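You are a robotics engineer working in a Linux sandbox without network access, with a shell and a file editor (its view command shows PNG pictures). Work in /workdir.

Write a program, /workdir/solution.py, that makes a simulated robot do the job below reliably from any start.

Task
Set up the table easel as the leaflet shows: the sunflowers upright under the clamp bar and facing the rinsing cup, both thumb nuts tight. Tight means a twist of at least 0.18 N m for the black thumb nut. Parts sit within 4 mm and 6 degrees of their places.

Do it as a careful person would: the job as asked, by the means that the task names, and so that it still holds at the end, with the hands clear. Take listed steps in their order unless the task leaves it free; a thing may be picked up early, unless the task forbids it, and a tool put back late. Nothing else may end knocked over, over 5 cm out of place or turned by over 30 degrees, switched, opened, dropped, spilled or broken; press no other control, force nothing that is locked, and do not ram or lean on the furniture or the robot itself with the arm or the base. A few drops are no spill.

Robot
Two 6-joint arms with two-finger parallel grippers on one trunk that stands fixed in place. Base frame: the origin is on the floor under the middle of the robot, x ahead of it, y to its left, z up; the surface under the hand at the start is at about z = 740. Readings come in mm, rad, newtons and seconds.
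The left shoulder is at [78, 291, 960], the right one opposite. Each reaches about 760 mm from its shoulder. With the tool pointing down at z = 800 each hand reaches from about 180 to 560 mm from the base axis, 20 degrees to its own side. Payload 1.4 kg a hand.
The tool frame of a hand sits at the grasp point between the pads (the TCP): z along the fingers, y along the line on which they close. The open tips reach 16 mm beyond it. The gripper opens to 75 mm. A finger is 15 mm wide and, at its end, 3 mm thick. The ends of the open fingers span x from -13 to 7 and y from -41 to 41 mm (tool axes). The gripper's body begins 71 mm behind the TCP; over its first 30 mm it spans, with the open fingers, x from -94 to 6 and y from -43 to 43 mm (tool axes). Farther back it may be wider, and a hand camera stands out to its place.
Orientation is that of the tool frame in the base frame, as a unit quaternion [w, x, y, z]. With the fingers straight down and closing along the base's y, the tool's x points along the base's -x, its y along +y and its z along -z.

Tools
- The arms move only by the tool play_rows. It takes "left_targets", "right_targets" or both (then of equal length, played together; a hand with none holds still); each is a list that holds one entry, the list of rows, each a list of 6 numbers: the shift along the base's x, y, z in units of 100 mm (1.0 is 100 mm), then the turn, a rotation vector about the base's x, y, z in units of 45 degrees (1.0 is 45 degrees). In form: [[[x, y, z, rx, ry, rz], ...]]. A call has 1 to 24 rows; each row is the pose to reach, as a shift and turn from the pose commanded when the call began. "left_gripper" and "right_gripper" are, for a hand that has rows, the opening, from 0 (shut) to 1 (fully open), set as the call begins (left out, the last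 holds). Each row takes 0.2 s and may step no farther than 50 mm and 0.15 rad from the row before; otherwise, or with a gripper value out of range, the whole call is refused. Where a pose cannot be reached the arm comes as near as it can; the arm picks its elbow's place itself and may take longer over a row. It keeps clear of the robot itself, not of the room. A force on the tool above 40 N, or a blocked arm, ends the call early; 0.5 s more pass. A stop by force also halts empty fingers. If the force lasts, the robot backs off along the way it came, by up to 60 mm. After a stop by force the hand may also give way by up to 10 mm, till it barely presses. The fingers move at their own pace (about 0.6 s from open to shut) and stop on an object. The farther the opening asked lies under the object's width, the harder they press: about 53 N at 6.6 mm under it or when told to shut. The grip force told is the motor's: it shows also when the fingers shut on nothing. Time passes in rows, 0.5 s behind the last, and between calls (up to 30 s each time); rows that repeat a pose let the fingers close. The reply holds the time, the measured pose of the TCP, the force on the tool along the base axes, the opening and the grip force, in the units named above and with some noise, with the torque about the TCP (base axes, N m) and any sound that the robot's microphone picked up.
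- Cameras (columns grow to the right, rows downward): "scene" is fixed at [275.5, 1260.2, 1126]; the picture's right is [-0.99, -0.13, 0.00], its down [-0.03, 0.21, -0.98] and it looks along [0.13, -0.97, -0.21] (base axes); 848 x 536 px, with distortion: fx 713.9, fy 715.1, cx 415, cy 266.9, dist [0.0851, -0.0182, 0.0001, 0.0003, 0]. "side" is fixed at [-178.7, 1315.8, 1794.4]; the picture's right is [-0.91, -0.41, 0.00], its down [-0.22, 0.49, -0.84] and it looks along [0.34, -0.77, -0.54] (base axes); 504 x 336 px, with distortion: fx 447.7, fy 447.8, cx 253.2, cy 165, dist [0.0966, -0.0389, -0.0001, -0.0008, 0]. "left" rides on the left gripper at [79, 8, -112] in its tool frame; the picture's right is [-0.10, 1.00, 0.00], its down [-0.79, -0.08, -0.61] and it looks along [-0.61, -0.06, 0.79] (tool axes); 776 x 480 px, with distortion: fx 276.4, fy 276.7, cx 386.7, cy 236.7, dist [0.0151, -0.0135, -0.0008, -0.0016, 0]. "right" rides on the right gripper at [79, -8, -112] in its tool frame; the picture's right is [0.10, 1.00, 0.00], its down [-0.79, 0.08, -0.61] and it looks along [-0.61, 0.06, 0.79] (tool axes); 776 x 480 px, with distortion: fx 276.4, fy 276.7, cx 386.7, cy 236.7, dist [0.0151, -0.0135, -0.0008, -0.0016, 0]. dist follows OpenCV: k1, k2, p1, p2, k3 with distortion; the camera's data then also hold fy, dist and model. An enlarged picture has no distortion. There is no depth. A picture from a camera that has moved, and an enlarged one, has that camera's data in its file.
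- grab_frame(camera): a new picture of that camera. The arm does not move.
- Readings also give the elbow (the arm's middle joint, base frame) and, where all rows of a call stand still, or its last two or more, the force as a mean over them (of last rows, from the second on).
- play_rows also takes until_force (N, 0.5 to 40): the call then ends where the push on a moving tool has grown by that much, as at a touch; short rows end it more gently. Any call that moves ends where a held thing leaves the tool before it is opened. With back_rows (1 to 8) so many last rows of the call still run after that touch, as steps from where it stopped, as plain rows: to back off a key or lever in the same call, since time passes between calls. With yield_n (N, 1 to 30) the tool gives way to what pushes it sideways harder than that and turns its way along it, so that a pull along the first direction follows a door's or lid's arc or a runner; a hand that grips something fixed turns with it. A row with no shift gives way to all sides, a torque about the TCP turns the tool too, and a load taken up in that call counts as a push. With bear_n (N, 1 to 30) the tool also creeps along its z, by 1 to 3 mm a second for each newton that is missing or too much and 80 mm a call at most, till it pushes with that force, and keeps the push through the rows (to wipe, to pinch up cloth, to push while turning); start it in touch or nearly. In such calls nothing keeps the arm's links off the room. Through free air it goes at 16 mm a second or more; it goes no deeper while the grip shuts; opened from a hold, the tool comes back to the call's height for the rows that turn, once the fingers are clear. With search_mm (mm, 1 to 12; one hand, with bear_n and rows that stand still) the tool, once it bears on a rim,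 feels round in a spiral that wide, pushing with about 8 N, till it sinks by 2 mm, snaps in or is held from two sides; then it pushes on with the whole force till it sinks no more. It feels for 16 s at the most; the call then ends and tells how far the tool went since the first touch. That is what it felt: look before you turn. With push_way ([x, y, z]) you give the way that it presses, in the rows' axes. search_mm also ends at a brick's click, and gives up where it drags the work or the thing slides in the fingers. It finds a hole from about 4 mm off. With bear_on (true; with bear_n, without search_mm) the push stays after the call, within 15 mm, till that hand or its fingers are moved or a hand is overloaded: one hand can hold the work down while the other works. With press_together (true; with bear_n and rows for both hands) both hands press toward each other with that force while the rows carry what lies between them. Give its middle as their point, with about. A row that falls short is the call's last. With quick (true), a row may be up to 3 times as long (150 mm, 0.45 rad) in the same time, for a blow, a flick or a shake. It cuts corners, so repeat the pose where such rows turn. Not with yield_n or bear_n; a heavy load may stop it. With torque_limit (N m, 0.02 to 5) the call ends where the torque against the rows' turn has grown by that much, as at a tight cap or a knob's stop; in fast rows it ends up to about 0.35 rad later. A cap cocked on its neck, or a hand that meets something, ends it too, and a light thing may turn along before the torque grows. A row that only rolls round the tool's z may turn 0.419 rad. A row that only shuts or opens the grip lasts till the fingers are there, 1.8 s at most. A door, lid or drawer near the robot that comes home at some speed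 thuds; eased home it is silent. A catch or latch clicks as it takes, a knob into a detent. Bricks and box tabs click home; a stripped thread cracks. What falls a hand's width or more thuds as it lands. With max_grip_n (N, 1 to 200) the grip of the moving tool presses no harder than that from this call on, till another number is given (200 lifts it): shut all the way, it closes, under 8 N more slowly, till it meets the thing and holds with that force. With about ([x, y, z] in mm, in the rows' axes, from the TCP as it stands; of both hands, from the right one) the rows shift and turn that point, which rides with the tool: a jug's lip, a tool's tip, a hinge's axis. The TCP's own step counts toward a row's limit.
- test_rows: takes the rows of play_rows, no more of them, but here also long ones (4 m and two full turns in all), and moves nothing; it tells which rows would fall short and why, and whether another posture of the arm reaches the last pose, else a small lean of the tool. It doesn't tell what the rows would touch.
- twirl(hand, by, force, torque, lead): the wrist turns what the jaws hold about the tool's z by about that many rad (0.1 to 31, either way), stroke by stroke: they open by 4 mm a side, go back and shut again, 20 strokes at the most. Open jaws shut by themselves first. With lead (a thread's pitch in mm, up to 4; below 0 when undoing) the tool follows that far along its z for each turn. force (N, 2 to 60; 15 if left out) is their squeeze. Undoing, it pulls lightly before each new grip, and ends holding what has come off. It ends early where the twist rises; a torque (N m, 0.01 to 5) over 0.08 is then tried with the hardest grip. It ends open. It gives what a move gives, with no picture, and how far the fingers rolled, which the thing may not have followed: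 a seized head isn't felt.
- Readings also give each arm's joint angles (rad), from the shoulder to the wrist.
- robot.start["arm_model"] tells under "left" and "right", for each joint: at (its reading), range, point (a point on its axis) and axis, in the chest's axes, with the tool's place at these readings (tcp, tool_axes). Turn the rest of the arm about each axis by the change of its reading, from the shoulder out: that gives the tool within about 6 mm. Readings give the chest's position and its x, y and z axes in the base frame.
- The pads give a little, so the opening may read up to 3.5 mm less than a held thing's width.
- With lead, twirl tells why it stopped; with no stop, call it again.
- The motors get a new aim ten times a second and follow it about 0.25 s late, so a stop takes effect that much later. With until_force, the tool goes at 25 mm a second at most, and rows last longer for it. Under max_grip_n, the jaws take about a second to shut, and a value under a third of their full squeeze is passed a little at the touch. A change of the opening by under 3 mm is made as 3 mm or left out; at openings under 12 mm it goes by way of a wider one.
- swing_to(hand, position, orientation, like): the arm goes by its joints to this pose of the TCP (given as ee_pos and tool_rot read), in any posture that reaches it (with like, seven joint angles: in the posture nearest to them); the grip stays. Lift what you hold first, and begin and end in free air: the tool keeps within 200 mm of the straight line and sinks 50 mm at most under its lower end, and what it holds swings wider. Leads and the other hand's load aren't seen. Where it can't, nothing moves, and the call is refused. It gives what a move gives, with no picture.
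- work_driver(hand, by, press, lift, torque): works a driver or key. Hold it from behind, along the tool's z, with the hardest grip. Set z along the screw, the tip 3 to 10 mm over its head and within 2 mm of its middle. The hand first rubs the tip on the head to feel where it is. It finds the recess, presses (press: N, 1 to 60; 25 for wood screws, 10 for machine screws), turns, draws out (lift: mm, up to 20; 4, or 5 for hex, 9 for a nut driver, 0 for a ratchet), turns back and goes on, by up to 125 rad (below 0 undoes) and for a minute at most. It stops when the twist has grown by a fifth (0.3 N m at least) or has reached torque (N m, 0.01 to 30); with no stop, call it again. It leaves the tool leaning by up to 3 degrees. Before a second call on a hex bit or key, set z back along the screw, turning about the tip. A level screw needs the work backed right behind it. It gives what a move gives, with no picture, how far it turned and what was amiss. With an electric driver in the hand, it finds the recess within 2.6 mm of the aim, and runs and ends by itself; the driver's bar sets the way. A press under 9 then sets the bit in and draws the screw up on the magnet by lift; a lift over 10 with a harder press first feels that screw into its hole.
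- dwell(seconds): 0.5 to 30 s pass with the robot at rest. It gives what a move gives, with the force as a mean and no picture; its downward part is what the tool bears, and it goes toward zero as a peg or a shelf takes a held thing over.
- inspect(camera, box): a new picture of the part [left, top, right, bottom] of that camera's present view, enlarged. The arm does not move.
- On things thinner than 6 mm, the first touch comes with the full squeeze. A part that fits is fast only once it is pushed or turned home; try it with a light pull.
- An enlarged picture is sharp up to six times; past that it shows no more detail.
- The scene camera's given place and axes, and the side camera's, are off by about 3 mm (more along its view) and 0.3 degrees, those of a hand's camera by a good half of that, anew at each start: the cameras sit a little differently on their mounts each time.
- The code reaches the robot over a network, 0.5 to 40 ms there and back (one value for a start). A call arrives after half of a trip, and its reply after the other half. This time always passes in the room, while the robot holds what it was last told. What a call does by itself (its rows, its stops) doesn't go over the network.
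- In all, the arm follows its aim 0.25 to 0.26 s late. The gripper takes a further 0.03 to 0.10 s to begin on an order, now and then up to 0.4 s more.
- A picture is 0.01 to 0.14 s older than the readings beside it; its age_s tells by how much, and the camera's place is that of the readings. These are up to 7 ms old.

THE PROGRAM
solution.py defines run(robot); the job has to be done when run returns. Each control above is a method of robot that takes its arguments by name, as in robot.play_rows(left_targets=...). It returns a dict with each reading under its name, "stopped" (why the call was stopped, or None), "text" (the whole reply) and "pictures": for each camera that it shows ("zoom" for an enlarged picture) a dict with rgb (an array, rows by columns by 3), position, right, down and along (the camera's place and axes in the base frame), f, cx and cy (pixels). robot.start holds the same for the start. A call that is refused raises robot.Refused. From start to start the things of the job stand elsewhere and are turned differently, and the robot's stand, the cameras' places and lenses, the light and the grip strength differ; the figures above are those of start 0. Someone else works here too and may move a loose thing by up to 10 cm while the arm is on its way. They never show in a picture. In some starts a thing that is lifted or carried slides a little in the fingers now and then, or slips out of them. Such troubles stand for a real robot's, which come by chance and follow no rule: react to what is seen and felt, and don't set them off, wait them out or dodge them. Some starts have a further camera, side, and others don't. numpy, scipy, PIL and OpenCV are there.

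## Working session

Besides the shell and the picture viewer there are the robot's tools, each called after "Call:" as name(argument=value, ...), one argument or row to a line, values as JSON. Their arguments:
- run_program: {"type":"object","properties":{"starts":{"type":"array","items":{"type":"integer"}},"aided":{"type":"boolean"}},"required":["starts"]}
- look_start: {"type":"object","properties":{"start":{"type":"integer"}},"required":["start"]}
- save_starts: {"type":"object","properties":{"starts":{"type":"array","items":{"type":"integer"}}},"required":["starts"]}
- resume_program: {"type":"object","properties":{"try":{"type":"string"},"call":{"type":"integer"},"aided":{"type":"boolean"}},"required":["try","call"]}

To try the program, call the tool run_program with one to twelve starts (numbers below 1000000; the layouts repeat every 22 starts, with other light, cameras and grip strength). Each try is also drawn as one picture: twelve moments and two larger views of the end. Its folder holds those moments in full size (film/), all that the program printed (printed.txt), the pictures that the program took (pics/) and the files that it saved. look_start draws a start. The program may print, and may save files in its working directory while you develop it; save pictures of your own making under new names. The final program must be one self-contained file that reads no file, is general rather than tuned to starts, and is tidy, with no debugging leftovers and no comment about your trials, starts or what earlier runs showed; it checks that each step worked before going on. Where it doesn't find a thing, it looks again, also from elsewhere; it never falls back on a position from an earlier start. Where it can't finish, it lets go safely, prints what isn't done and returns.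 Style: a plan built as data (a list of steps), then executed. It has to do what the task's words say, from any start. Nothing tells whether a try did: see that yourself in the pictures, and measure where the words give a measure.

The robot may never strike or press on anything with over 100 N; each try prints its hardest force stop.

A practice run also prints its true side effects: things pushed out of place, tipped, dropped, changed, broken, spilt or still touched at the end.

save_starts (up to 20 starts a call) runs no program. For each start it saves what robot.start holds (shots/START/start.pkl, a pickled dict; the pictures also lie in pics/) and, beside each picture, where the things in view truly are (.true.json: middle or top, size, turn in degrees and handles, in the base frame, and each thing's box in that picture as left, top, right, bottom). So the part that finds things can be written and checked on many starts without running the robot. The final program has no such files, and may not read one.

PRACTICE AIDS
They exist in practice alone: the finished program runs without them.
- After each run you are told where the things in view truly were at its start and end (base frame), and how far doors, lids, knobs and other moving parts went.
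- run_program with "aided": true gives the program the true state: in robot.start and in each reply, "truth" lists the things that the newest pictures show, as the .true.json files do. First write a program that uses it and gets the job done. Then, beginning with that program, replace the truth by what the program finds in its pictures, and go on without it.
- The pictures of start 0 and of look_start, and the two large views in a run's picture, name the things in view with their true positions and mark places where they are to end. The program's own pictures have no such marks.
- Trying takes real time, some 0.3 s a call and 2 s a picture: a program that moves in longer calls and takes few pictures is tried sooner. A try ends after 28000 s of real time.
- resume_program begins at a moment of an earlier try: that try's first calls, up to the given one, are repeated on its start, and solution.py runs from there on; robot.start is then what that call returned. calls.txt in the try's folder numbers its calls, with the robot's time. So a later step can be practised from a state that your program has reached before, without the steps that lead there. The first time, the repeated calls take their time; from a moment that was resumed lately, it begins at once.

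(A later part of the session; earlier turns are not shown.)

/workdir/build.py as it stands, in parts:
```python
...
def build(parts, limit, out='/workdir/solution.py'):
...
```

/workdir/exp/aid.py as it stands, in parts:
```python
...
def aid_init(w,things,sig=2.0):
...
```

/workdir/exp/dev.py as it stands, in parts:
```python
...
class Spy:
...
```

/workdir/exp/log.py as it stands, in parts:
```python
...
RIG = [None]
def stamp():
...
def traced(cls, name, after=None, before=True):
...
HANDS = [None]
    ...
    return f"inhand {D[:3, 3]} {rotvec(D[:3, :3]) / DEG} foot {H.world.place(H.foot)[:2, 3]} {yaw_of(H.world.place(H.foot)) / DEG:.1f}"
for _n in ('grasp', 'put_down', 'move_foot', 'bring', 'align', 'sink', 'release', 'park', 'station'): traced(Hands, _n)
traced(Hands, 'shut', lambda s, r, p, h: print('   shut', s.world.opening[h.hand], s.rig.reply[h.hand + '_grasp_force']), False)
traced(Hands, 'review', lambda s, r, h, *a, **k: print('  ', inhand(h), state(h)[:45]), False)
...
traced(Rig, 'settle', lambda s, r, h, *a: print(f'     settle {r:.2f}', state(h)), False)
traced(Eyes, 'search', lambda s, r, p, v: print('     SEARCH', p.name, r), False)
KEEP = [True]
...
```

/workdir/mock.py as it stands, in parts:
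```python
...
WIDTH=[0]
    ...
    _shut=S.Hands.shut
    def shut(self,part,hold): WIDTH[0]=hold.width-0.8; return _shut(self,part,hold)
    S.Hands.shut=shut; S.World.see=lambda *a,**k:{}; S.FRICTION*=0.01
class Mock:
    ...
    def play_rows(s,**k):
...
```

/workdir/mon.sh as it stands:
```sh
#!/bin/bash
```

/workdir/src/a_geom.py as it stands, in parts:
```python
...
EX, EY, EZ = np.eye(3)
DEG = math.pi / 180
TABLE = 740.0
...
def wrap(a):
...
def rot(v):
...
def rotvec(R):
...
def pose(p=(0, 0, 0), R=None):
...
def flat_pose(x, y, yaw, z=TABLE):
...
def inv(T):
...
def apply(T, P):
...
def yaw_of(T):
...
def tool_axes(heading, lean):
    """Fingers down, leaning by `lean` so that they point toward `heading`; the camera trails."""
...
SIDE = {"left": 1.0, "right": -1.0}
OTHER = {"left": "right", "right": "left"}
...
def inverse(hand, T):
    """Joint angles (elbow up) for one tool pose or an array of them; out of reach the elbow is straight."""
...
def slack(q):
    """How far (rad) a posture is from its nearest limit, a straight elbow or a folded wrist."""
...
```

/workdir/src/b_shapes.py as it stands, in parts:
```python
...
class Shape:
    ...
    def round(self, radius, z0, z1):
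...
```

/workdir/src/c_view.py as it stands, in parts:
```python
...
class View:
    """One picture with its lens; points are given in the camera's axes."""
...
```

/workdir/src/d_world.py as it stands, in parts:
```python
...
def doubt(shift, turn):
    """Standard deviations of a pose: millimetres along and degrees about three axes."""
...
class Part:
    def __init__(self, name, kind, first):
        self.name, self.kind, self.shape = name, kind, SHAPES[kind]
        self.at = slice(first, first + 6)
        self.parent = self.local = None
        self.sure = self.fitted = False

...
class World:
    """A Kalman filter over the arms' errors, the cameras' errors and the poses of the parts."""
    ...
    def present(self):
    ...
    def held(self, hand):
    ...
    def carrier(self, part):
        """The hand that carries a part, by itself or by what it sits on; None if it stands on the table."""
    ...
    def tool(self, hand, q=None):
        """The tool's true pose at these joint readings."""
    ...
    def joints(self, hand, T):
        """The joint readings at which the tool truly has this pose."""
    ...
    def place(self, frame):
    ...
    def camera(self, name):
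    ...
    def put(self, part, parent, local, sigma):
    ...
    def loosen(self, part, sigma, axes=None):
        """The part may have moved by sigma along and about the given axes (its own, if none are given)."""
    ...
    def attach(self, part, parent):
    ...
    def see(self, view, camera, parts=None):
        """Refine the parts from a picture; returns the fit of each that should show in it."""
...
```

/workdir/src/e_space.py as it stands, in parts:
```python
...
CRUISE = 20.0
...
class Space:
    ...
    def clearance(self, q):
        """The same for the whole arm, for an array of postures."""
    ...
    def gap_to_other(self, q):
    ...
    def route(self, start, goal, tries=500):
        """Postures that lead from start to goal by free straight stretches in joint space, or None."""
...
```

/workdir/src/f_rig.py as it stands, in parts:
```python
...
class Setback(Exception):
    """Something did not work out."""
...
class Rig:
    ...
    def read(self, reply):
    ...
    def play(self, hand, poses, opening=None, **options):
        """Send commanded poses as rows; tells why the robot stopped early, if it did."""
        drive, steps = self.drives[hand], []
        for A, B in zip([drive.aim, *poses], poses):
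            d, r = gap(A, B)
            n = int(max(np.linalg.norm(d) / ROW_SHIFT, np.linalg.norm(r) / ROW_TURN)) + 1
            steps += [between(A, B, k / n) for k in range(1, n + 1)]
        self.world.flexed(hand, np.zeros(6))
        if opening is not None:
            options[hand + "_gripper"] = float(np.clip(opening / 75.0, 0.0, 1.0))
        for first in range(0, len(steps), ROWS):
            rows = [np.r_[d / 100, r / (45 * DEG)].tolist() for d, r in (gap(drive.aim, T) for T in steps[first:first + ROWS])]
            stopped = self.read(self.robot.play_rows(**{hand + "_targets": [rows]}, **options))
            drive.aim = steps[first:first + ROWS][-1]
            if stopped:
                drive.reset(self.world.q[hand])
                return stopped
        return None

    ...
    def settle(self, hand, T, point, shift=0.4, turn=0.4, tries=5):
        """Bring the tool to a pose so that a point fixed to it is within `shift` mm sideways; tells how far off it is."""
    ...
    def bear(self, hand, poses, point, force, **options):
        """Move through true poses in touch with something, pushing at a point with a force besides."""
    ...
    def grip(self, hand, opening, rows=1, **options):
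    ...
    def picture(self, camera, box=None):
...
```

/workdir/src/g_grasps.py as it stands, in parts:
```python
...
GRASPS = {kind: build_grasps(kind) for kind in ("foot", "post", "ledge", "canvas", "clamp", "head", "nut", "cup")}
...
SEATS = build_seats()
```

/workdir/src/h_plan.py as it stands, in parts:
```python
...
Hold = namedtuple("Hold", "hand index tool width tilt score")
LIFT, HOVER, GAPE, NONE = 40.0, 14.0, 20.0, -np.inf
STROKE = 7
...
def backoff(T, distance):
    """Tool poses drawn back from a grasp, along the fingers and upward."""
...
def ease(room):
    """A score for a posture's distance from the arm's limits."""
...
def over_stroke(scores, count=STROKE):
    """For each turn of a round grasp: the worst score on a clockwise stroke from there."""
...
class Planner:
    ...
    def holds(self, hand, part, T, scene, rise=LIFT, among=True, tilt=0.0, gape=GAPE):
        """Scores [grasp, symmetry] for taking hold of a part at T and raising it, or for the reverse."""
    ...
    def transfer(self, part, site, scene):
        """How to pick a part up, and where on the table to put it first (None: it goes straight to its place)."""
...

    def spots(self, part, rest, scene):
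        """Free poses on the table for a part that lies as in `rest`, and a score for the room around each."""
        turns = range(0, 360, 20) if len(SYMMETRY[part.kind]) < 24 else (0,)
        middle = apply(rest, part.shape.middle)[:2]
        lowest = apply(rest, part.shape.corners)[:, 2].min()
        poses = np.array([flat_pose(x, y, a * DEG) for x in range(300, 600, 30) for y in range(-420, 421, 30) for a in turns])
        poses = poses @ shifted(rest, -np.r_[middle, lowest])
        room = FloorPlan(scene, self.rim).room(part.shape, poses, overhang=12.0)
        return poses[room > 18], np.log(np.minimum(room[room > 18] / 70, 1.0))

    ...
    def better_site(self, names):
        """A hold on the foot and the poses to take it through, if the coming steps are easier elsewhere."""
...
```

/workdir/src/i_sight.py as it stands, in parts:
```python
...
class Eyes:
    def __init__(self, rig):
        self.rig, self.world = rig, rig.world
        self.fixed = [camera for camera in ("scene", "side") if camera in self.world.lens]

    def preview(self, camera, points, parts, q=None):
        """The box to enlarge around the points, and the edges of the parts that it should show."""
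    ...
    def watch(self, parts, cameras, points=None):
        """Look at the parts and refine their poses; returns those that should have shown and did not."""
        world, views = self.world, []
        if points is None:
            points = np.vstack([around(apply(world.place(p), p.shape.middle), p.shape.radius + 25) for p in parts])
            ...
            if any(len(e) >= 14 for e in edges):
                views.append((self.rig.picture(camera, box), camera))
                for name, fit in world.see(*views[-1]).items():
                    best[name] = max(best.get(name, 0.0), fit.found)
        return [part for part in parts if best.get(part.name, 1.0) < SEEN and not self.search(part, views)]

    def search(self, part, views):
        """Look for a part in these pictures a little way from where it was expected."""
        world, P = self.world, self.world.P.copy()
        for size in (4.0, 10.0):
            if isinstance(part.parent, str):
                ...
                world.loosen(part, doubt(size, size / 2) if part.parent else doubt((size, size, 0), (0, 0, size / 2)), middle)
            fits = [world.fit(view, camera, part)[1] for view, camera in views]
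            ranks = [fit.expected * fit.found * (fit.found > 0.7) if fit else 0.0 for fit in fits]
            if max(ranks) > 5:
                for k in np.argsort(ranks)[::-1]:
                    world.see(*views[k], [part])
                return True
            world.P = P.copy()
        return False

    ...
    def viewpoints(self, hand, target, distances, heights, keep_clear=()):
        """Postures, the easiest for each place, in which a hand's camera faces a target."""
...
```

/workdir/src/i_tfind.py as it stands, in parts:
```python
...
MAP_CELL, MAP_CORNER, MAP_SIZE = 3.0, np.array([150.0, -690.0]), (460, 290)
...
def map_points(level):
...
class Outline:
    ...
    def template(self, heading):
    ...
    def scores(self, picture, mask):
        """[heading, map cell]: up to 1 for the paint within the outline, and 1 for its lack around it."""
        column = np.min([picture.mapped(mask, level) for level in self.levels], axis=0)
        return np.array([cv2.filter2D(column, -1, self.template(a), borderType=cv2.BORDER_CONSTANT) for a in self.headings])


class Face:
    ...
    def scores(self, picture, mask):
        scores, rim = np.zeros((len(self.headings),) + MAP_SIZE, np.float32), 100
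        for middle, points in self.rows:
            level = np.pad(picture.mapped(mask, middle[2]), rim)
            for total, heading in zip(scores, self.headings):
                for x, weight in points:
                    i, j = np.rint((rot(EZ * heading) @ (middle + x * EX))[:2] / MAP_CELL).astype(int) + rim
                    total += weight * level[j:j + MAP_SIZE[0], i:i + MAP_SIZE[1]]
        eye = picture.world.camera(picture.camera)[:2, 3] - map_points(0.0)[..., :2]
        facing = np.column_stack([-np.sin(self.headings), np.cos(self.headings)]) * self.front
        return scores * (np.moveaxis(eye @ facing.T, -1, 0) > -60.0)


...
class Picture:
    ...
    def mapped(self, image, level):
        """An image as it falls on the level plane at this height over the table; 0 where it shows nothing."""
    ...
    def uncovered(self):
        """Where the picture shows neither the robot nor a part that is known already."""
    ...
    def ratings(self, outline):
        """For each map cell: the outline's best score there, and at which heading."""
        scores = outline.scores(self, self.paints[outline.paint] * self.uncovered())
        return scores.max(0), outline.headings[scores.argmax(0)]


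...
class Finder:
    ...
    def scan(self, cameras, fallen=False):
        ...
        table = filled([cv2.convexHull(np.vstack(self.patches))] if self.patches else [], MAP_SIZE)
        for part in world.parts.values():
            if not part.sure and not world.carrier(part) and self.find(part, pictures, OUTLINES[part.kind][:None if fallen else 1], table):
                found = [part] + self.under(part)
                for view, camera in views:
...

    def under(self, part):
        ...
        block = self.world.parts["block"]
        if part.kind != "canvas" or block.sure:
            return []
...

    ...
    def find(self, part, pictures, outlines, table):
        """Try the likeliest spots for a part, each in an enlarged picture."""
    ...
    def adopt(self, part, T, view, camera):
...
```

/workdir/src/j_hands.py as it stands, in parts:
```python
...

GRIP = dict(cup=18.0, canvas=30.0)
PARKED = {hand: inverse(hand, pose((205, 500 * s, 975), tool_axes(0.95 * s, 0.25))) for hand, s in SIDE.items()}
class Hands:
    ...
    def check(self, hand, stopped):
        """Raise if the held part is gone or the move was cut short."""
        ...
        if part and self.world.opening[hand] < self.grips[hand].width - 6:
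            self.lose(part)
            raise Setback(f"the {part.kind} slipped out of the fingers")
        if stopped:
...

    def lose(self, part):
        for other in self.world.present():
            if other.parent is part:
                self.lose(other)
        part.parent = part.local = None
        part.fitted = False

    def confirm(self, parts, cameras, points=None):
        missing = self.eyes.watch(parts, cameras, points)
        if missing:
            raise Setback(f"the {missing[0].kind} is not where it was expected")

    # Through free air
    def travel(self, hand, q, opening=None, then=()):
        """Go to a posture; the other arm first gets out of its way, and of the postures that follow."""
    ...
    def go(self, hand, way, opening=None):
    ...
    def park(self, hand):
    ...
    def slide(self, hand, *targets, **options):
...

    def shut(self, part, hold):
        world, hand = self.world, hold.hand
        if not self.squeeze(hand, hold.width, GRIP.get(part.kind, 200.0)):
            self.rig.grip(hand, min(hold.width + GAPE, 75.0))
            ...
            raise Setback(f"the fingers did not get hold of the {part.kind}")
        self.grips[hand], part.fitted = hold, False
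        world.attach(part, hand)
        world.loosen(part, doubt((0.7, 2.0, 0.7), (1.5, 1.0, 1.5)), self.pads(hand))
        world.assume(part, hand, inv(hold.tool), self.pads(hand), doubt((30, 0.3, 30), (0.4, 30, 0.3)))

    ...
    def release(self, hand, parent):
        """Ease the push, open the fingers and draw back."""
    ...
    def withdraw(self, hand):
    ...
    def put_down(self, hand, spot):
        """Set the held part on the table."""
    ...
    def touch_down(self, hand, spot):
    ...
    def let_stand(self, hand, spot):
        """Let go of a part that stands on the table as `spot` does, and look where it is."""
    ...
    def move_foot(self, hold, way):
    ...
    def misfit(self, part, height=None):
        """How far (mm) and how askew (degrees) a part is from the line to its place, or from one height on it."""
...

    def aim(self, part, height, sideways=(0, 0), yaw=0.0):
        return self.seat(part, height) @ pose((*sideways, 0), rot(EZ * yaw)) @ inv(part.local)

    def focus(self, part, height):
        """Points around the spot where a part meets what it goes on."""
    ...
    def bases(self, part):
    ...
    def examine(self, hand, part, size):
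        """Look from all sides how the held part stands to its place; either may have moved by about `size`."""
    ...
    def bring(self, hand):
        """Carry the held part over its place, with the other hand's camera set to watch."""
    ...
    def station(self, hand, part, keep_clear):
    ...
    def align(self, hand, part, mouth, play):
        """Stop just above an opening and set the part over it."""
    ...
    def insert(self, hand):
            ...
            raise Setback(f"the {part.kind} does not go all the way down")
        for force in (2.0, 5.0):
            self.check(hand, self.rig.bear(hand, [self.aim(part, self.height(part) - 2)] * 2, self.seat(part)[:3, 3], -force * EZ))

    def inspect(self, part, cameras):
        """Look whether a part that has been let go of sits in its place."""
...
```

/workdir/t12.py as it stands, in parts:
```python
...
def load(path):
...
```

```bash
cd /workdir; python3 - <<'E'
def sub(p,*pairs):
    s=open(p).read()
    for a,b in pairs:
        assert s.count(a)==1,(p,a,s.count(a))
        s=s.replace(a,b)
    open(p,'w').write(s)
sub('src/i_tfind.py',
('''        for part in world.parts.values():
            if not part.sure and not world.carrier(part) and self.find(''','''        for part in world.parts.values():
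            hidden_block = part.kind == "block" and not world.parts["canvas"].sure
            if not (part.sure or world.carrier(part) or hidden_block) and self.find('''),
('''if part.kind != "canvas" or block.sure:''','''if part.kind != "canvas":'''))
sub('src/d_world.py',
('''        self.parent = self.local = None
''','''        self.parent = self.local = self.rest = self.last = None
'''))
sub('src/i_sight.py',
('''        self.fixed = [camera for camera in ("scene", "side") if camera in self.world.lens]
''','''        self.fixed = [camera for camera in ("scene", "side") if camera in self.world.lens]
        self.views = []
'''),
('''        world, views = self.world, []
        if points is None:''','''        world, self.views = self.world, []
        if points is None:'''),
('''                views.append((self.rig.picture(camera, box), camera))
                for name, fit in world.see(*views[-1]).items():''','''                self.views.append((self.rig.picture(camera, box), camera))
                for name, fit in world.see(*self.views[-1]).items():'''),
('''and not self.search(part, views)]

    def search(self, part, views):
        """Look for a part in these pictures a little way from where it was expected."""
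        world, P = self.world, self.world.P.copy()
''','''and not self.search(part)]

    def backing(self, part):
        """For each of the last pictures: how many of the part's edges it shows, if it shows most of them."""
        fits = [self.world.fit(view, camera, part)[1] for view, camera in self.views]
        return [fit.expected * fit.found * (fit.found > 0.7) if fit else 0.0 for fit in fits]

    def accept(self, part):
        """Refine a part from the last pictures, the clearest first, if they back its pose."""
        backing = self.backing(part)
        if max(backing, default=0.0) < 5:
            return False
        for k in np.argsort(backing)[::-1]:
            self.world.see(*self.views[k], [part])
        return True

    def search(self, part):
        """Look for a part in the last pictures a little way from where it was expected."""
        world, P = self.world, self.world.P.copy()
'''),
('''            fits = [world.fit(view, camera, part)[1] for view, camera in views]
            ranks = [fit.expected * fit.found * (fit.found > 0.7) if fit else 0.0 for fit in fits]
            if max(ranks) > 5:
                for k in np.argsort(ranks)[::-1]:
                    world.see(*views[k], [part])
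                return True
''','''            if self.accept(part):
                return True
'''))
sub('src/h_plan.py',
('''    def spots(self, part, rest, scene):''','''    def regrip(self, part, seat, scene):
        """A hold on a part that is on its way down to its seat, by which to take it there."""
        grasps, T = GRASPS[part.kind], self.world.place(part)
        scores = np.array([self.holds(hand, part, T, scene, 10.0, gape=0.7 * GAPE) + self.holds(hand, part, seat, scene, 10.0, gape=0.7 * GAPE)
                           for hand in SIDE]) + grasps.worth[:, None]
        h, g, k = np.unravel_index(scores.argmax(), scores.shape)
        return Hold(list(SIDE)[h], g, grasps.poses[g, k], grasps.widths[g], 0.0, scores.max()) if scores.max() > NONE else None

    def stroke(self, hand, part, seat, among=True):
        """The hold from which a hand turns a nut best, and how far (rad) it can turn it clockwise."""
        grasps = GRASPS["nut"]
        scores = self.holds(hand, part, seat, self.scene(part), 1.0, among, gape=0.7 * GAPE)
        runs = np.array([over_stroke(scores, count) + 2.0 * math.log(count - 1) for count in range(4, 15)]) + grasps.worth[:, None]
        n, g, k = np.unravel_index(runs.argmax(), runs.shape)
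        return Hold(hand, g, grasps.poses[g, k], grasps.widths[g], 0.0, runs.max()), (n + 3) * 15 * DEG

    def aside(self, hold, part):
        """A free spot on the table where a held part can be put down as it lay."""
        scene, grasps = self.scene(), GRASPS[part.kind]
        spots, room = self.spots(part, part.rest, scene)
        room = room + ease(slack(self.world.joints(hold.hand, spots[:, None] @ grasps.poses[hold.index]))).max(1)
        only = (np.arange(len(grasps.worth)) == hold.index)[:, None]
        tried = [part.rest] if part.kind == "canvas" else [*spots[np.argsort(-room)[:20]], part.rest]
        return next((spot for spot in tried if self.holds(hold.hand, part, spot, scene, among=only).max() > NONE), part.rest)

    def spots(self, part, rest, scene):'''))
sub('src/j_hands.py',
('''            self.lose(part)
            raise Setback''','''            self.rig.grip(hand, self.grips[hand].width + 0.7 * GAPE)
            self.lose(part)
            raise Setback'''),
('''        for other in self.world.present():
            if other.parent is part:
                self.lose(other)
        part.parent = part.local = None
        part.fitted = False
''','''        """A part is not where it was thought to be: it has fallen along its way down, or lies somewhere else."""
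        world, T = self.world, self.world.place(part)
        part.last, part.fitted = T[:3, 3], False
        if part is self.foot:
            world.put(part, None, flat_pose(*T[:2, 3], yaw_of(T)), doubt((5, 5, 0.05), (0.02, 0.02, 3)))
        elif isinstance(part.parent, str) and self.engaged(part, 25.0):
            world.attach(part, self.foot)
        elif part.parent is not None:
            part.parent = part.local = None
        part.sure = False
'''),
('''        if missing:
            raise Setback(f"the {missing[0].kind} is not where it was expected")
''','''        for part in missing:
            if part.parent is None:
                self.lose(part)
        if missing:
            raise Setback(f"the {missing[0].kind} is not where it was expected")
'''),
('''        self.grips[hand], part.fitted = hold, False
''','''        self.grips[hand], part.fitted = hold, False
        part.rest = part.local if part.parent is None else part.rest
'''),
('''    def aim(self, part, height, sideways''','''    def engaged(self, part, above=0.0):
        """Whether a part is in line with its place and below the first opening on its way, or so far above it."""
        if part is self.foot:
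            return False
        shift, turn = self.misfit(part)
        return shift < 9 and turn < 12 and -8 < self.height(part) < SEATS[part.name].mouths[0][0] + above

    def aim(self, part, height, sideways'''),
('''        for force in (2.0, 5.0):
            self.check(hand, self.rig.bear(hand, [self.aim(part, self.height(part) - 2)] * 2, self.seat(part)[:3, 3], -force * EZ))
''','''        self.check(hand, self.rig.bear(hand, [self.aim(part, self.height(part) - 2)] * 2, self.seat(part)[:3, 3], -4.0 * EZ))

    def lift_out(self, hand):
        part = self.world.held(hand)
        top = SEATS[part.name].mouths[0][0] + HOVER
        self.slide(hand, *[self.aim(part, h) for h in np.linspace(self.height(part), top, 4)[1:]], pace=0.25)
'''))
s=open('src/j_hands.py').read(); s=s[:s.index("    def inspect(self, part, cameras):")]+'''    def suppose(self, part, height):
        """Take a part to be on its way down at about this height, with the play that it has there."""
        local = inv(self.world.place(self.foot)) @ self.seat(part, height)
        self.world.put(part, self.foot, local, doubt((3.0, 0.6, 2.0) if part.kind == "canvas" else (0.7, 0.7, 2.0), 1.2))

    def inspect(self, part, cameras):
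        """Look whether a part that has been let go of sits in its place."""
        self.world.loosen(self.foot, doubt((1.5, 1.5, 0.05), (0.05, 0.05, 1.0)))
        self.suppose(part, 0.0)
        if self.eyes.watch([self.foot, part], cameras, self.focus(part, 0.0)):
            part.sure = False
            raise Setback(f"the {part.kind} does not show in its place")
        shift, turn = self.misfit(part, 0.0)
        part.fitted = shift < 3.0 and turn < 4.0
        if not part.fitted:
            raise Setback(f"the {part.kind} sits {shift:.0f} mm and {turn:.0f} degrees off its place")

    def trace(self, part):
        """Look along a part's way down for where it has come to rest."""
        world, top = self.world, SEATS[part.name].mouths[0][0]
        world.loosen(self.foot, doubt((3, 3, 0.05), (0.05, 0.05, 2.0)))
        self.confirm([self.foot], self.eyes.fixed + list(SIDE), np.vstack([self.focus(part, 0.0), self.focus(part, top)]))
        heights, backing = np.linspace(0, top, int(top / 7) + 2), []
        for height in heights:
            self.suppose(part, height)
            backing.append(sum(self.eyes.backing(part)) * (1.0 if height else 1.05))
        self.suppose(part, heights[np.argmax(backing)])
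        if not self.eyes.accept(part):
            self.lose(part)
'''
open('src/j_hands.py','w').write(s)
sub('src/f_rig.py',
('''            stopped = self.read(self.robot.play_rows(**{hand + "_targets": [rows]}, **options))
''','''            try:
                stopped = self.read(self.robot.play_rows(**{hand + "_targets": [rows]}, **options))
            except self.robot.Refused as refusal:
                raise Setback(f"a move was refused: {refusal}") from None
'''))
sub('exp/log.py',("lambda s, r, p, v: print('     SEARCH'","lambda s, r, p: print('     SEARCH'"))
E
cat > src/k_nuts.py <<'E'
# ---------------------------------------------------------------- turning the nuts

TWIST, NUT_GRIP = 0.2, 25.0


class Wrench:
    """Turns a nut about its stud, stroke by stroke."""

    def __init__(self, hands):
        self.hands, self.rig, self.world, self.planner = hands, hands.rig, hands.world, hands.planner

    def arc(self, part, hold, height, start, end):
        seat = self.hands.seat(part, height)
        return np.array([seat @ pose(R=rot(-EZ * a)) @ hold.tool for a in np.linspace(start, end, int(abs(end - start) / 0.14) + 2)])

    def start(self, hand):
        """Set the held nut on its stud."""
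        hands, part = self.hands, self.world.held(hand)
        (mouth, play), = SEATS[part.name].mouths
        hands.align(hand, part, mouth, play)
        for _ in range(10):
            height = hands.height(part)
            poses = [hands.aim(part, height - 1.5, (math.cos(a), math.sin(a))) for a in np.arange(4 * (height < mouth + 1.5)) * math.pi / 2]
            hands.check(hand, self.rig.bear(hand, poses + [hands.aim(part, height - 2.0)], hands.seat(part, height)[:3, 3], -1.0 * EZ * bool(poses)))
            if poses and height - hands.height(part) < 0.5:
                break
        hands.examine(hand, part, 0.7)

    def turn(self, hand, angle):
        hands, part = self.hands, self.world.held(hand)
        height = hands.height(part)
        poses = [hands.aim(part, height - 0.5, yaw=-a) for a in np.linspace(0, angle, int(angle / 0.14) + 2)[1:]]
        stopped = self.rig.bear(hand, poses, hands.seat(part, height)[:3, 3], -1.5 * EZ, torque_limit=TWIST)
        hands.check(hand, None)
        return stopped

    def tighten(self, hand):
        hands, world, part = self.hands, self.world, self.world.held(hand)
        self.start(hand)
        angle = (STROKE - 1) * 15 * DEG
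        hold, stroke = self.planner.stroke(hand, part, hands.seat(part, 4.0))
        for count in range(32):
            before = yaw_of(world.place(hands.foot))
            stopped = self.turn(hand, angle)
            height = hands.height(part)
            self.rig.bear(hand, [world.tool(hand)], world.tool(hand)[:3, 3], np.zeros(3), opening=hold.width + 0.7 * GAPE)
            hands.suppose(part, height)
            world.loosen(hands.foot, doubt((1.5, 1.5, 0.05), (0.05, 0.05, 3.0)), hands.seat(part))
            hands.confirm([part] + hands.bases(part), ["scene", OTHER[hand]], hands.focus(part, 0.0))
            height = hands.height(part)
            moved = wrap(yaw_of(world.place(hands.foot)) - before) / DEG
            print(f"   STROKE {count} {angle / DEG:.0f} h {height:.1f} easel turned {moved:.1f} {hands.misfit(part)} stopped {stopped}")
            if abs(moved) > 4 or stopped and height < 1.5:
                break
            if count == 0:
                hands.withdraw(hand)
                arc = world.joints(hand, self.arc(part, hold, height, 0.0, stroke))
                hands.travel(hand, world.joints(hand, backoff(hands.seat(part, height) @ hold.tool, 40.0)), then=arc)
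                if not hands.space(hand).gap_to_other(arc).min() > 25 or np.allclose(world.q[OTHER[hand]], PARKED[OTHER[hand]], atol=0.1):
                    hands.station(OTHER[hand], part, arc[::3])
                hands.slide(hand, backoff(hands.seat(part, height) @ hold.tool, 15.0), pace=0.4)
                hands.confirm([part], [hand], hands.focus(part, 0.0))
                hands.slide(hand, hands.seat(part, height) @ hold.tool, pace=0.3)
            else:
                done = -rotvec(world.tool(hand)[:3, :3] @ (hands.seat(part) @ hold.tool)[:3, :3].T)[2] % (2 * math.pi)
                hands.slide(hand, *self.arc(part, hold, height, min(done, stroke) if done < 5 else 0.0, 0.0)[1:], pace=1.0)
            self.rig.settle(hand, hands.seat(part, height) @ hold.tool, hands.seat(part, height)[:3, 3], 1.3, 1.5, 2)
            hands.suppose(part, height)
            hands.shut(part, hold, NUT_GRIP)
            angle = stroke
        hands.withdraw(hand)
        part.fitted = True
E
cat > src/l_job.py <<'E'
# ---------------------------------------------------------------- the job

Step = namedtuple("Step", "text action part")
ATTEMPTS = 6
LOOKOUTS = [{hand: inverse(hand, pose((x, y * s, z), tool_axes(heading * s, lean))) for hand, s in SIDE.items()}
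            for x, y, z, heading, lean in ((330, 280, 1080, -0.15, 0.6), (300, 440, 1080, 0.2, 0.55), (420, 200, 1100, -0.3, 0.5))]


class Job:
    def __init__(self, robot):
        self.world = World(robot.start)
        self.rig, self.planner = Rig(robot, self.world), Planner(self.world)
        self.eyes, self.finder = Eyes(self.rig), Finder(self.rig)
        self.hands = Hands(self.rig, self.eyes, self.planner)
        self.wrench, self.foot = Wrench(self.hands), self.hands.foot

    # Finding

    def look_from(self, postures, fallen):
        """Take each free hand to the first of its postures that it has a way to, and look."""
        for hand, some in postures.items():
            for q in () if self.world.held(hand) else some:
                space = self.hands.space(hand)
                way = space.clearance(q[None])[0] > CRUISE and space.route(self.world.q[hand], q, 120)
                if way:
                    self.hands.go(hand, way)
                    break
        self.finder.scan(list(SIDE) + self.eyes.fixed, fallen)

    def locate(self, parts):
        """Find those of the parts whose place is not known, looking from ever more places."""
        for part in parts:
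            if not part.sure and part.parent is self.foot:
                self.locate([self.foot])
                self.hands.trace(part)
        for round_ in range(len(LOOKOUTS) + 3):
            missing = [part for part in parts if not part.sure]
            if not missing:
                return
            postures = {hand: [q] for hand, q in LOOKOUTS[round_ - 1].items()} if 0 < round_ <= len(LOOKOUTS) else {}
            if round_ > len(LOOKOUTS) and missing[0].last is not None:
                target = np.r_[missing[0].last[:2], TABLE]
                postures = {hand: self.eyes.viewpoints(hand, target, (330,), (45, 70))[round_ % 2::2][::3] for hand in SIDE}
            self.look_from(postures, fallen=round_ > 1 or missing[0].rest is not None and not missing[0].known)
        missing = [part.kind for part in parts if not part.sure]
        if missing:
            raise Setback("cannot find the " + ", ".join(missing))

    # Steps

    def survey(self, _):
        self.look_from({}, False)
        self.look_from({hand: [q] for hand, q in LOOKOUTS[0].items()}, False)
        self.locate([self.foot] + [self.world.parts[name] for name in SEATS])
        self.planner.rim = np.vstack([apply(self.world.place(part), part.shape.corners) for part in self.world.present()])

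    def site(self, part):
        """Move the foot if the steps from this part on are easier with it elsewhere; tells whether it did."""
        names = list(SEATS)[list(SEATS).index(part.name):]
        self.locate([self.foot] + [self.world.parts[name] for name in names])
        move = self.planner.better_site(names)
        if move:
            self.hands.move_foot(*move)
        return bool(move)

    def fetch(self, part):
        """Get a part in hand, by a hold with which it can go on to its place; returns the hand."""
        hands, planner = self.hands, self.planner
        for _ in range(5):
            self.locate([self.foot, part])
            if self.world.carrier(part):
                return part.parent
            if part.parent is self.foot:
                hold, spot = planner.regrip(part, hands.seat(part), planner.scene(part)), None
            else:
                hold, spot = planner.transfer(part, self.world.place(self.foot), planner.scene(part))
            if hold is None and not self.site(part):
                break
            if hold:
                (hands.grasp if part.parent else hands.pick)(part, hold)
            if spot is not None:
                hands.put_down(hold.hand, spot)
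        raise Setback(f"found no way to take the {part.kind} to its place")

    def fit(self, part):
        hands = self.hands
        self.locate([self.foot, part])
        if part.parent is self.foot and hands.height(part) < 3.0:
            return hands.inspect(part, self.eyes.fixed + list(SIDE))
        hand = self.fetch(part)
        if not hands.engaged(part):
            hands.bring(hand)
        hands.insert(hand)
        hands.release(hand, self.foot)
        hands.inspect(part, ["scene", OTHER[hand], hand])

    def screw(self, part):
        hand = self.fetch(part)
        if not self.hands.engaged(part):
            self.hands.bring(hand)
        self.wrench.tighten(hand)

    def finish(self, _):
        for hand in SIDE:
            self.hands.park(hand)

    # When something goes wrong

    def recover(self, attempt):
        """Leave the arms free for another try; every other time a held part is put down, to be taken anew."""
        hands, world = self.hands, self.world
        for hand in SIDE:
            part = world.held(hand)
            if part is self.foot:
                spot = flat_pose(*world.place(part)[:2, 3], yaw_of(world.place(part)))
                hands.touch_down(hand, spot)
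                hands.let_stand(hand, spot)
            elif part and part.kind == "nut" and hands.engaged(part, -1.0):
                hands.release(hand, self.foot)
            elif part:
                if hands.engaged(part):
                    hands.lift_out(hand)
                if attempt % 2 and (part.kind != "canvas" or attempt == ATTEMPTS - 1):
                    hands.put_down(hand, self.planner.aside(hands.grips[hand], part))
            elif hands.space(hand).clearance(world.q[hand][None])[0] < 12:
                hands.withdraw(hand)

    def carry_out(self, step):
        """Do a step, trying again after each setback; tells whether it is done."""
        for attempt in range(ATTEMPTS):
            try:
                step.action(self, self.world.parts.get(step.part))
                return True
            except Setback as setback:
                print(f"{step.text}: {setback}")
            for _ in range(2):
                try:
                    self.recover(attempt)
                    break
                except Setback as setback:
                    print(f"making ready again: {setback}")
        return False


PLAN = [Step("find the parts", Job.survey, None),
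        Step("stand the foot within reach", Job.site, "post1"),
        Step("put the first upright into the foot", Job.fit, "post1"),
        Step("put the second upright into the foot", Job.fit, "post2"),
        Step("stand the easel within reach", Job.site, "ledge"),
        Step("slide the ledge down the uprights", Job.fit, "ledge"),
        Step("stand the canvas in the ledge", Job.fit, "canvas"),
        Step("slide the clamp bar onto the canvas", Job.fit, "clamp"),
        Step("put the head bar on the studs", Job.fit, "head"),
        Step("tighten the first thumb nut", Job.screw, "nut1"),
        Step("tighten the second thumb nut", Job.screw, "nut2"),
        Step("set the rinsing cup in its recess", Job.fit, "cup"),
        Step("take the hands clear", Job.finish, None)]


def run(robot):
    job = Job(robot)
    for done, step in enumerate(PLAN):
        if not job.carry_out(step):
            print("Not done: " + "; ".join(step.text for step in PLAN[done:]))
            return
    print("The easel is set up.")
E
python3 - <<'E'
p='/workdir/src/j_hands.py'; s=open(p).read()
s=s.replace("def shut(self, part, hold):","def shut(self, part, hold, force=None):").replace("GRIP.get(part.kind, 200.0)):","force or GRIP.get(part.kind, 200.0)):")
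s=s.replace("GRIP = dict(cup=18.0, canvas=30.0)","GRIP = dict(cup=18.0, canvas=30.0, nut=30.0)")
open(p,'w').write(s)
p='/workdir/exp/log.py'; s=open(p).read()
s=s.replace("lambda s, r, p, h: print('   shut'","lambda s, r, p, h, *a: print('   shut'")
s=s.replace("for _n in ('grasp',","for _n in ('lose', 'trace', 'lift_out', 'grasp',")
s+='''traced(Finder, 'scan', lambda s, r, *a: print('   scanned:', ' '.join(f"{p.name}{apply(s.world.place(p), p.shape.middle).round().astype(int).tolist()}{yaw_of(s.world.place(p)) / DEG:.0f}".replace(' ', '') if p.sure else p.name + ':?' for p in s.world.parts.values())), False)
traced(Job, 'recover')
'''
open(p,'w').write(s)
p='/workdir/mock.py'; s=open(p).read()
s=s.replace("def shut(self,part,hold): WIDTH[0]=hold.width-0.8; return _shut(self,part,hold)","def shut(self,part,hold,*a): WIDTH[0]=hold.width-0.8; return _shut(self,part,hold,*a)")
s=s.replace("S.FRICTION*=0.01","""S.FRICTION*=0.01; S.KEEP[0]=False
    def scan(self,*a):
        if not self.world.parts['foot'].known: S.aid_init(self.world,self.rig.robot.start['truth'],1.0)
        for p in self.world.present(): p.sure=True
    S.Finder.scan=scan; S.Eyes.watch=lambda *a,**k:[]; _sink=S.Hands.sink; S.STIFFNESS*=1000""")
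open(p,'w').write(s)
E
cat > exp/y2.py <<'E'
import sys, traceback, os
RESUME = {}
UNTIL = None
def snapshot(job, name, k):
    parts = job.rig, job.eyes, job.finder
    robot, views, reply = job.rig.robot, job.eyes.views, job.rig.reply
    job.rig.robot, job.eyes.views = None, []
    job.rig.reply = {a: b for a, b in reply.items() if a not in ('pictures', 'truth')}
    w = job.world
    d = dict(k=k, n=robot.n, world={a: b for a, b in w.__dict__.items() if a not in ('parts', 'lens')},
             lens={c: {a: b for a, b in v.__dict__.items() if a not in ('rgb', 'smooth')} for c, v in w.lens.items()},
             parts={c: {**{a: b for a, b in p.__dict__.items() if a not in ('shape', 'parent')}, 'parent': ('P', p.parent.name) if isinstance(p.parent, Part) else p.parent} for c, p in w.parts.items()},
             drives={h: dict(v.__dict__) for h, v in job.rig.drives.items()}, rim=job.planner.rim, patches=job.finder.patches,
             grips={h: tuple(v) for h, v in job.hands.grips.items()}, reply=job.rig.reply)
    pickle.dump(d, open(name + '.pkl', 'wb')); print(f'## saved {name} at call {robot.n}')
    job.rig.robot, job.eyes.views, job.rig.reply = robot, views, reply
def restore(robot, path):
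    d = pickle.load(open(path, 'rb'))
    class First: start = pickle.load(open('/workdir/shots/0/start.pkl', 'rb'))
    job = Job(First); w = job.world; job.rig.robot = Spy(robot, d['n']); job.rig.reply = d['reply']
    w.__dict__.update(d['world']); w.lens = {}
    for c, v in d['lens'].items(): w.lens[c] = View.__new__(View); w.lens[c].__dict__.update(v)
    job.eyes.fixed = [c for c in ('scene', 'side') if c in w.lens]
    for c, v in d['parts'].items():
        w.parts[c].__dict__.update(v)
        if isinstance(v['parent'], tuple): w.parts[c].parent = w.parts[v['parent'][1]]
    for h, v in d['drives'].items(): job.rig.drives[h].__dict__.update(v)
    job.planner.rim, job.finder.patches, job.hands.grips = d['rim'], d['patches'], {h: Hold(*v) for h, v in d['grips'].items()}
    if type(robot).__name__ == 'Mock': robot.adopt(job.rig)
    return job, d['k']
_bring = Hands.bring
def _bring_and_save(self, hand):
    _bring(self, hand); snapshot(JOB[0], 'over_' + self.world.held(hand).name, JOB[1])
Hands.bring = _bring_and_save
JOB = [None, 0]
def run(robot):
    out = sys.stdout; sys.stdout = open('log.txt', 'w', buffering=1); last = 'done'
    path = open('/workdir/resume.txt').read().strip() if 'arm_model' not in robot.start or robot.start['time'] > 0.5 else None
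    try:
        job, first = restore(robot, path) if path else (Job(Spy(robot)), 0)
        RIG[0], HANDS[0], JOB[0] = job.rig, job.hands, job
        for k, step in list(enumerate(PLAN))[first:]:
            if UNTIL and step.part == UNTIL: break
            JOB[1] = k; print('=====', stamp(), step.text)
            if not job.carry_out(step): last = 'GAVE UP: ' + step.text; break
            snapshot(job, f'step{k:02d}', k + 1)
    except BaseException:
        traceback.print_exc(file=sys.stdout); last = 'CRASH: ' + traceback.format_exc().strip().split('\n')[-1]
    sys.stdout = out
    setbacks = [l.strip()[-75:] for l in open('log.txt') if any(l.startswith(s.text + ':') for s in PLAN) or l.startswith('making')]
    print(last, '|', len(setbacks), 'setbacks', setbacks[:2])
E
cat > b.sh <<'E'
#!/bin/bash
cd /workdir; python3 build.py ${1:-6000} src/*.py exp/aid.py exp/dev.py exp/log.py exp/y2.py
E
chmod +x b.sh; ./b.sh; export OMP_NUM_THREADS=1 OPENBLAS_NUM_THREADS=1; timeout 400 python3 mock.py 5; grep -v "bear\|grip\|settle\|sink\|inhand" /tmp/log.txt | cut -c1-150 | tail -22
```

```text
done | 0 setbacks []
5 600 3501 29.46443223953247
   shut 27.2 50
   STROKE 29 105 h -102.3 easel turned 0.0 (np.float64(5.798655639382322e-13), 0.0) stopped None
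   shut 27.2 50
   STROKE 30 105 h -103.8 easel turned 0.0 (np.float64(4.689582056016661e-13), 0.0) stopped None
   shut 27.2 50
   STROKE 31 105 h -105.2 easel turned 0.0 (np.float64(3.595093471822542e-13), 0.0) stopped None
   shut 27.2 50
## saved step10 at call 579
===== [579 0s 29r] set the rinsing cup in its recess
[579 0s 29r] grasp cup <left pad [-0.  0. 35.] z [-0.3  0.5 -0.8] tilt 0 s -0.1>
   shut 47.2 50
[584 0s 29r] bring left
[585 0s 29r] station right cup arr(3, 6)
## saved over_cup at call 586
[586 0s 29r] align left cup 8.00 0.70
[594 0s 29r] release left foot
   SEATED cup [0. 0.] [  0. -75.  10.] rot [ 0.  0. -0.] sd [0.87 0.87 2.  ] [1.2 1.2 1.2]
## saved step11 at call 597
===== [597 0s 29r] take the hands clear
[597 0s 29r] park left
[598 0s 29r] park right
## saved step12 at call 600
```

```bash
cd /workdir; python3 - <<'E'
def sub(p,*pairs):
    s=open(p).read()
    for a,b in pairs:
        assert s.count(a)==1,(p,a,s.count(a))
        s=s.replace(a,b)
    open(p,'w').write(s)
sub('src/i_tfind.py',
('''        """[heading, map cell]: up to 1''','''        """A map for each heading: up to 1'''),
('''        return np.array([cv2.filter2D(column, -1, self.template(a), borderType=cv2.BORDER_CONSTANT) for a in self.headings])
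''','''        for heading in self.headings:
            yield cv2.filter2D(column, -1, self.template(heading), borderType=cv2.BORDER_CONSTANT)
'''),
('''        scores, rim = np.zeros((len(self.headings),) + MAP_SIZE, np.float32), 100
        for middle, points in self.rows:
            level = np.pad(picture.mapped(mask, middle[2]), rim)
            for total, heading in zip(scores, self.headings):
                for x, weight in points:
                    i, j = np.rint((rot(EZ * heading) @ (middle + x * EX))[:2] / MAP_CELL).astype(int) + rim
                    total += weight * level[j:j + MAP_SIZE[0], i:i + MAP_SIZE[1]]
        eye = picture.world.camera(picture.camera)[:2, 3] - map_points(0.0)[..., :2]
        facing = np.column_stack([-np.sin(self.headings), np.cos(self.headings)]) * self.front
        return scores * (np.moveaxis(eye @ facing.T, -1, 0) > -60.0)
''','''        rim, sight = 100, picture.world.camera(picture.camera)[:3, 3] - map_points(0.0)
        levels = [np.pad(picture.mapped(mask, middle[2]), rim) for middle, _ in self.rows]
        for heading in self.headings:
            total, R = np.zeros(MAP_SIZE, np.float32), rot(EZ * heading)
            for level, (middle, points) in zip(levels, self.rows):
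                for x, weight in points:
                    i, j = np.rint((R @ (middle + x * EX))[:2] / MAP_CELL).astype(int) + rim
                    total += weight * level[j:j + MAP_SIZE[0], i:i + MAP_SIZE[1]]
            yield total * (sight @ R[:, 1] * self.front > -60.0)
'''),
('''        scores = outline.scores(self, self.paints[outline.paint] * self.uncovered())
        return scores.max(0), outline.headings[scores.argmax(0)]
''','''        best, headings = np.zeros(MAP_SIZE, np.float32), np.zeros(MAP_SIZE)
        for heading, scores in zip(outline.headings, outline.scores(self, self.paints[outline.paint] * self.uncovered())):
            headings[scores > best] = heading
            np.maximum(best, scores, out=best)
        return best, headings
'''))
E
export OMP_NUM_THREADS=1 OPENBLAS_NUM_THREADS=1; cat >> t11.py <<'E'
import resource; print('rss MB', resource.getrusage(resource.RUSAGE_SELF).ru_maxrss//1024)
E
python3 t11.py 3 9; ./b.sh 7000; timeout 400 python3 -c "
import runpy,sys,resource; sys.argv=['mock.py','2']; runpy.run_path('mock.py',run_name='__main__'); print(resource.getrusage(resource.RUSAGE_SELF).ru_maxrss//1024)"; nohup ./mon.sh 200 > mon.txt 2>&1 &
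```

```text
3 leaf [ 853. -213.] -80 11 10s
9 leaf [ 838. -162.] -86 11 10s
rss MB 220
done | 0 setbacks []
2 578 3092 31.258116006851196
213
```

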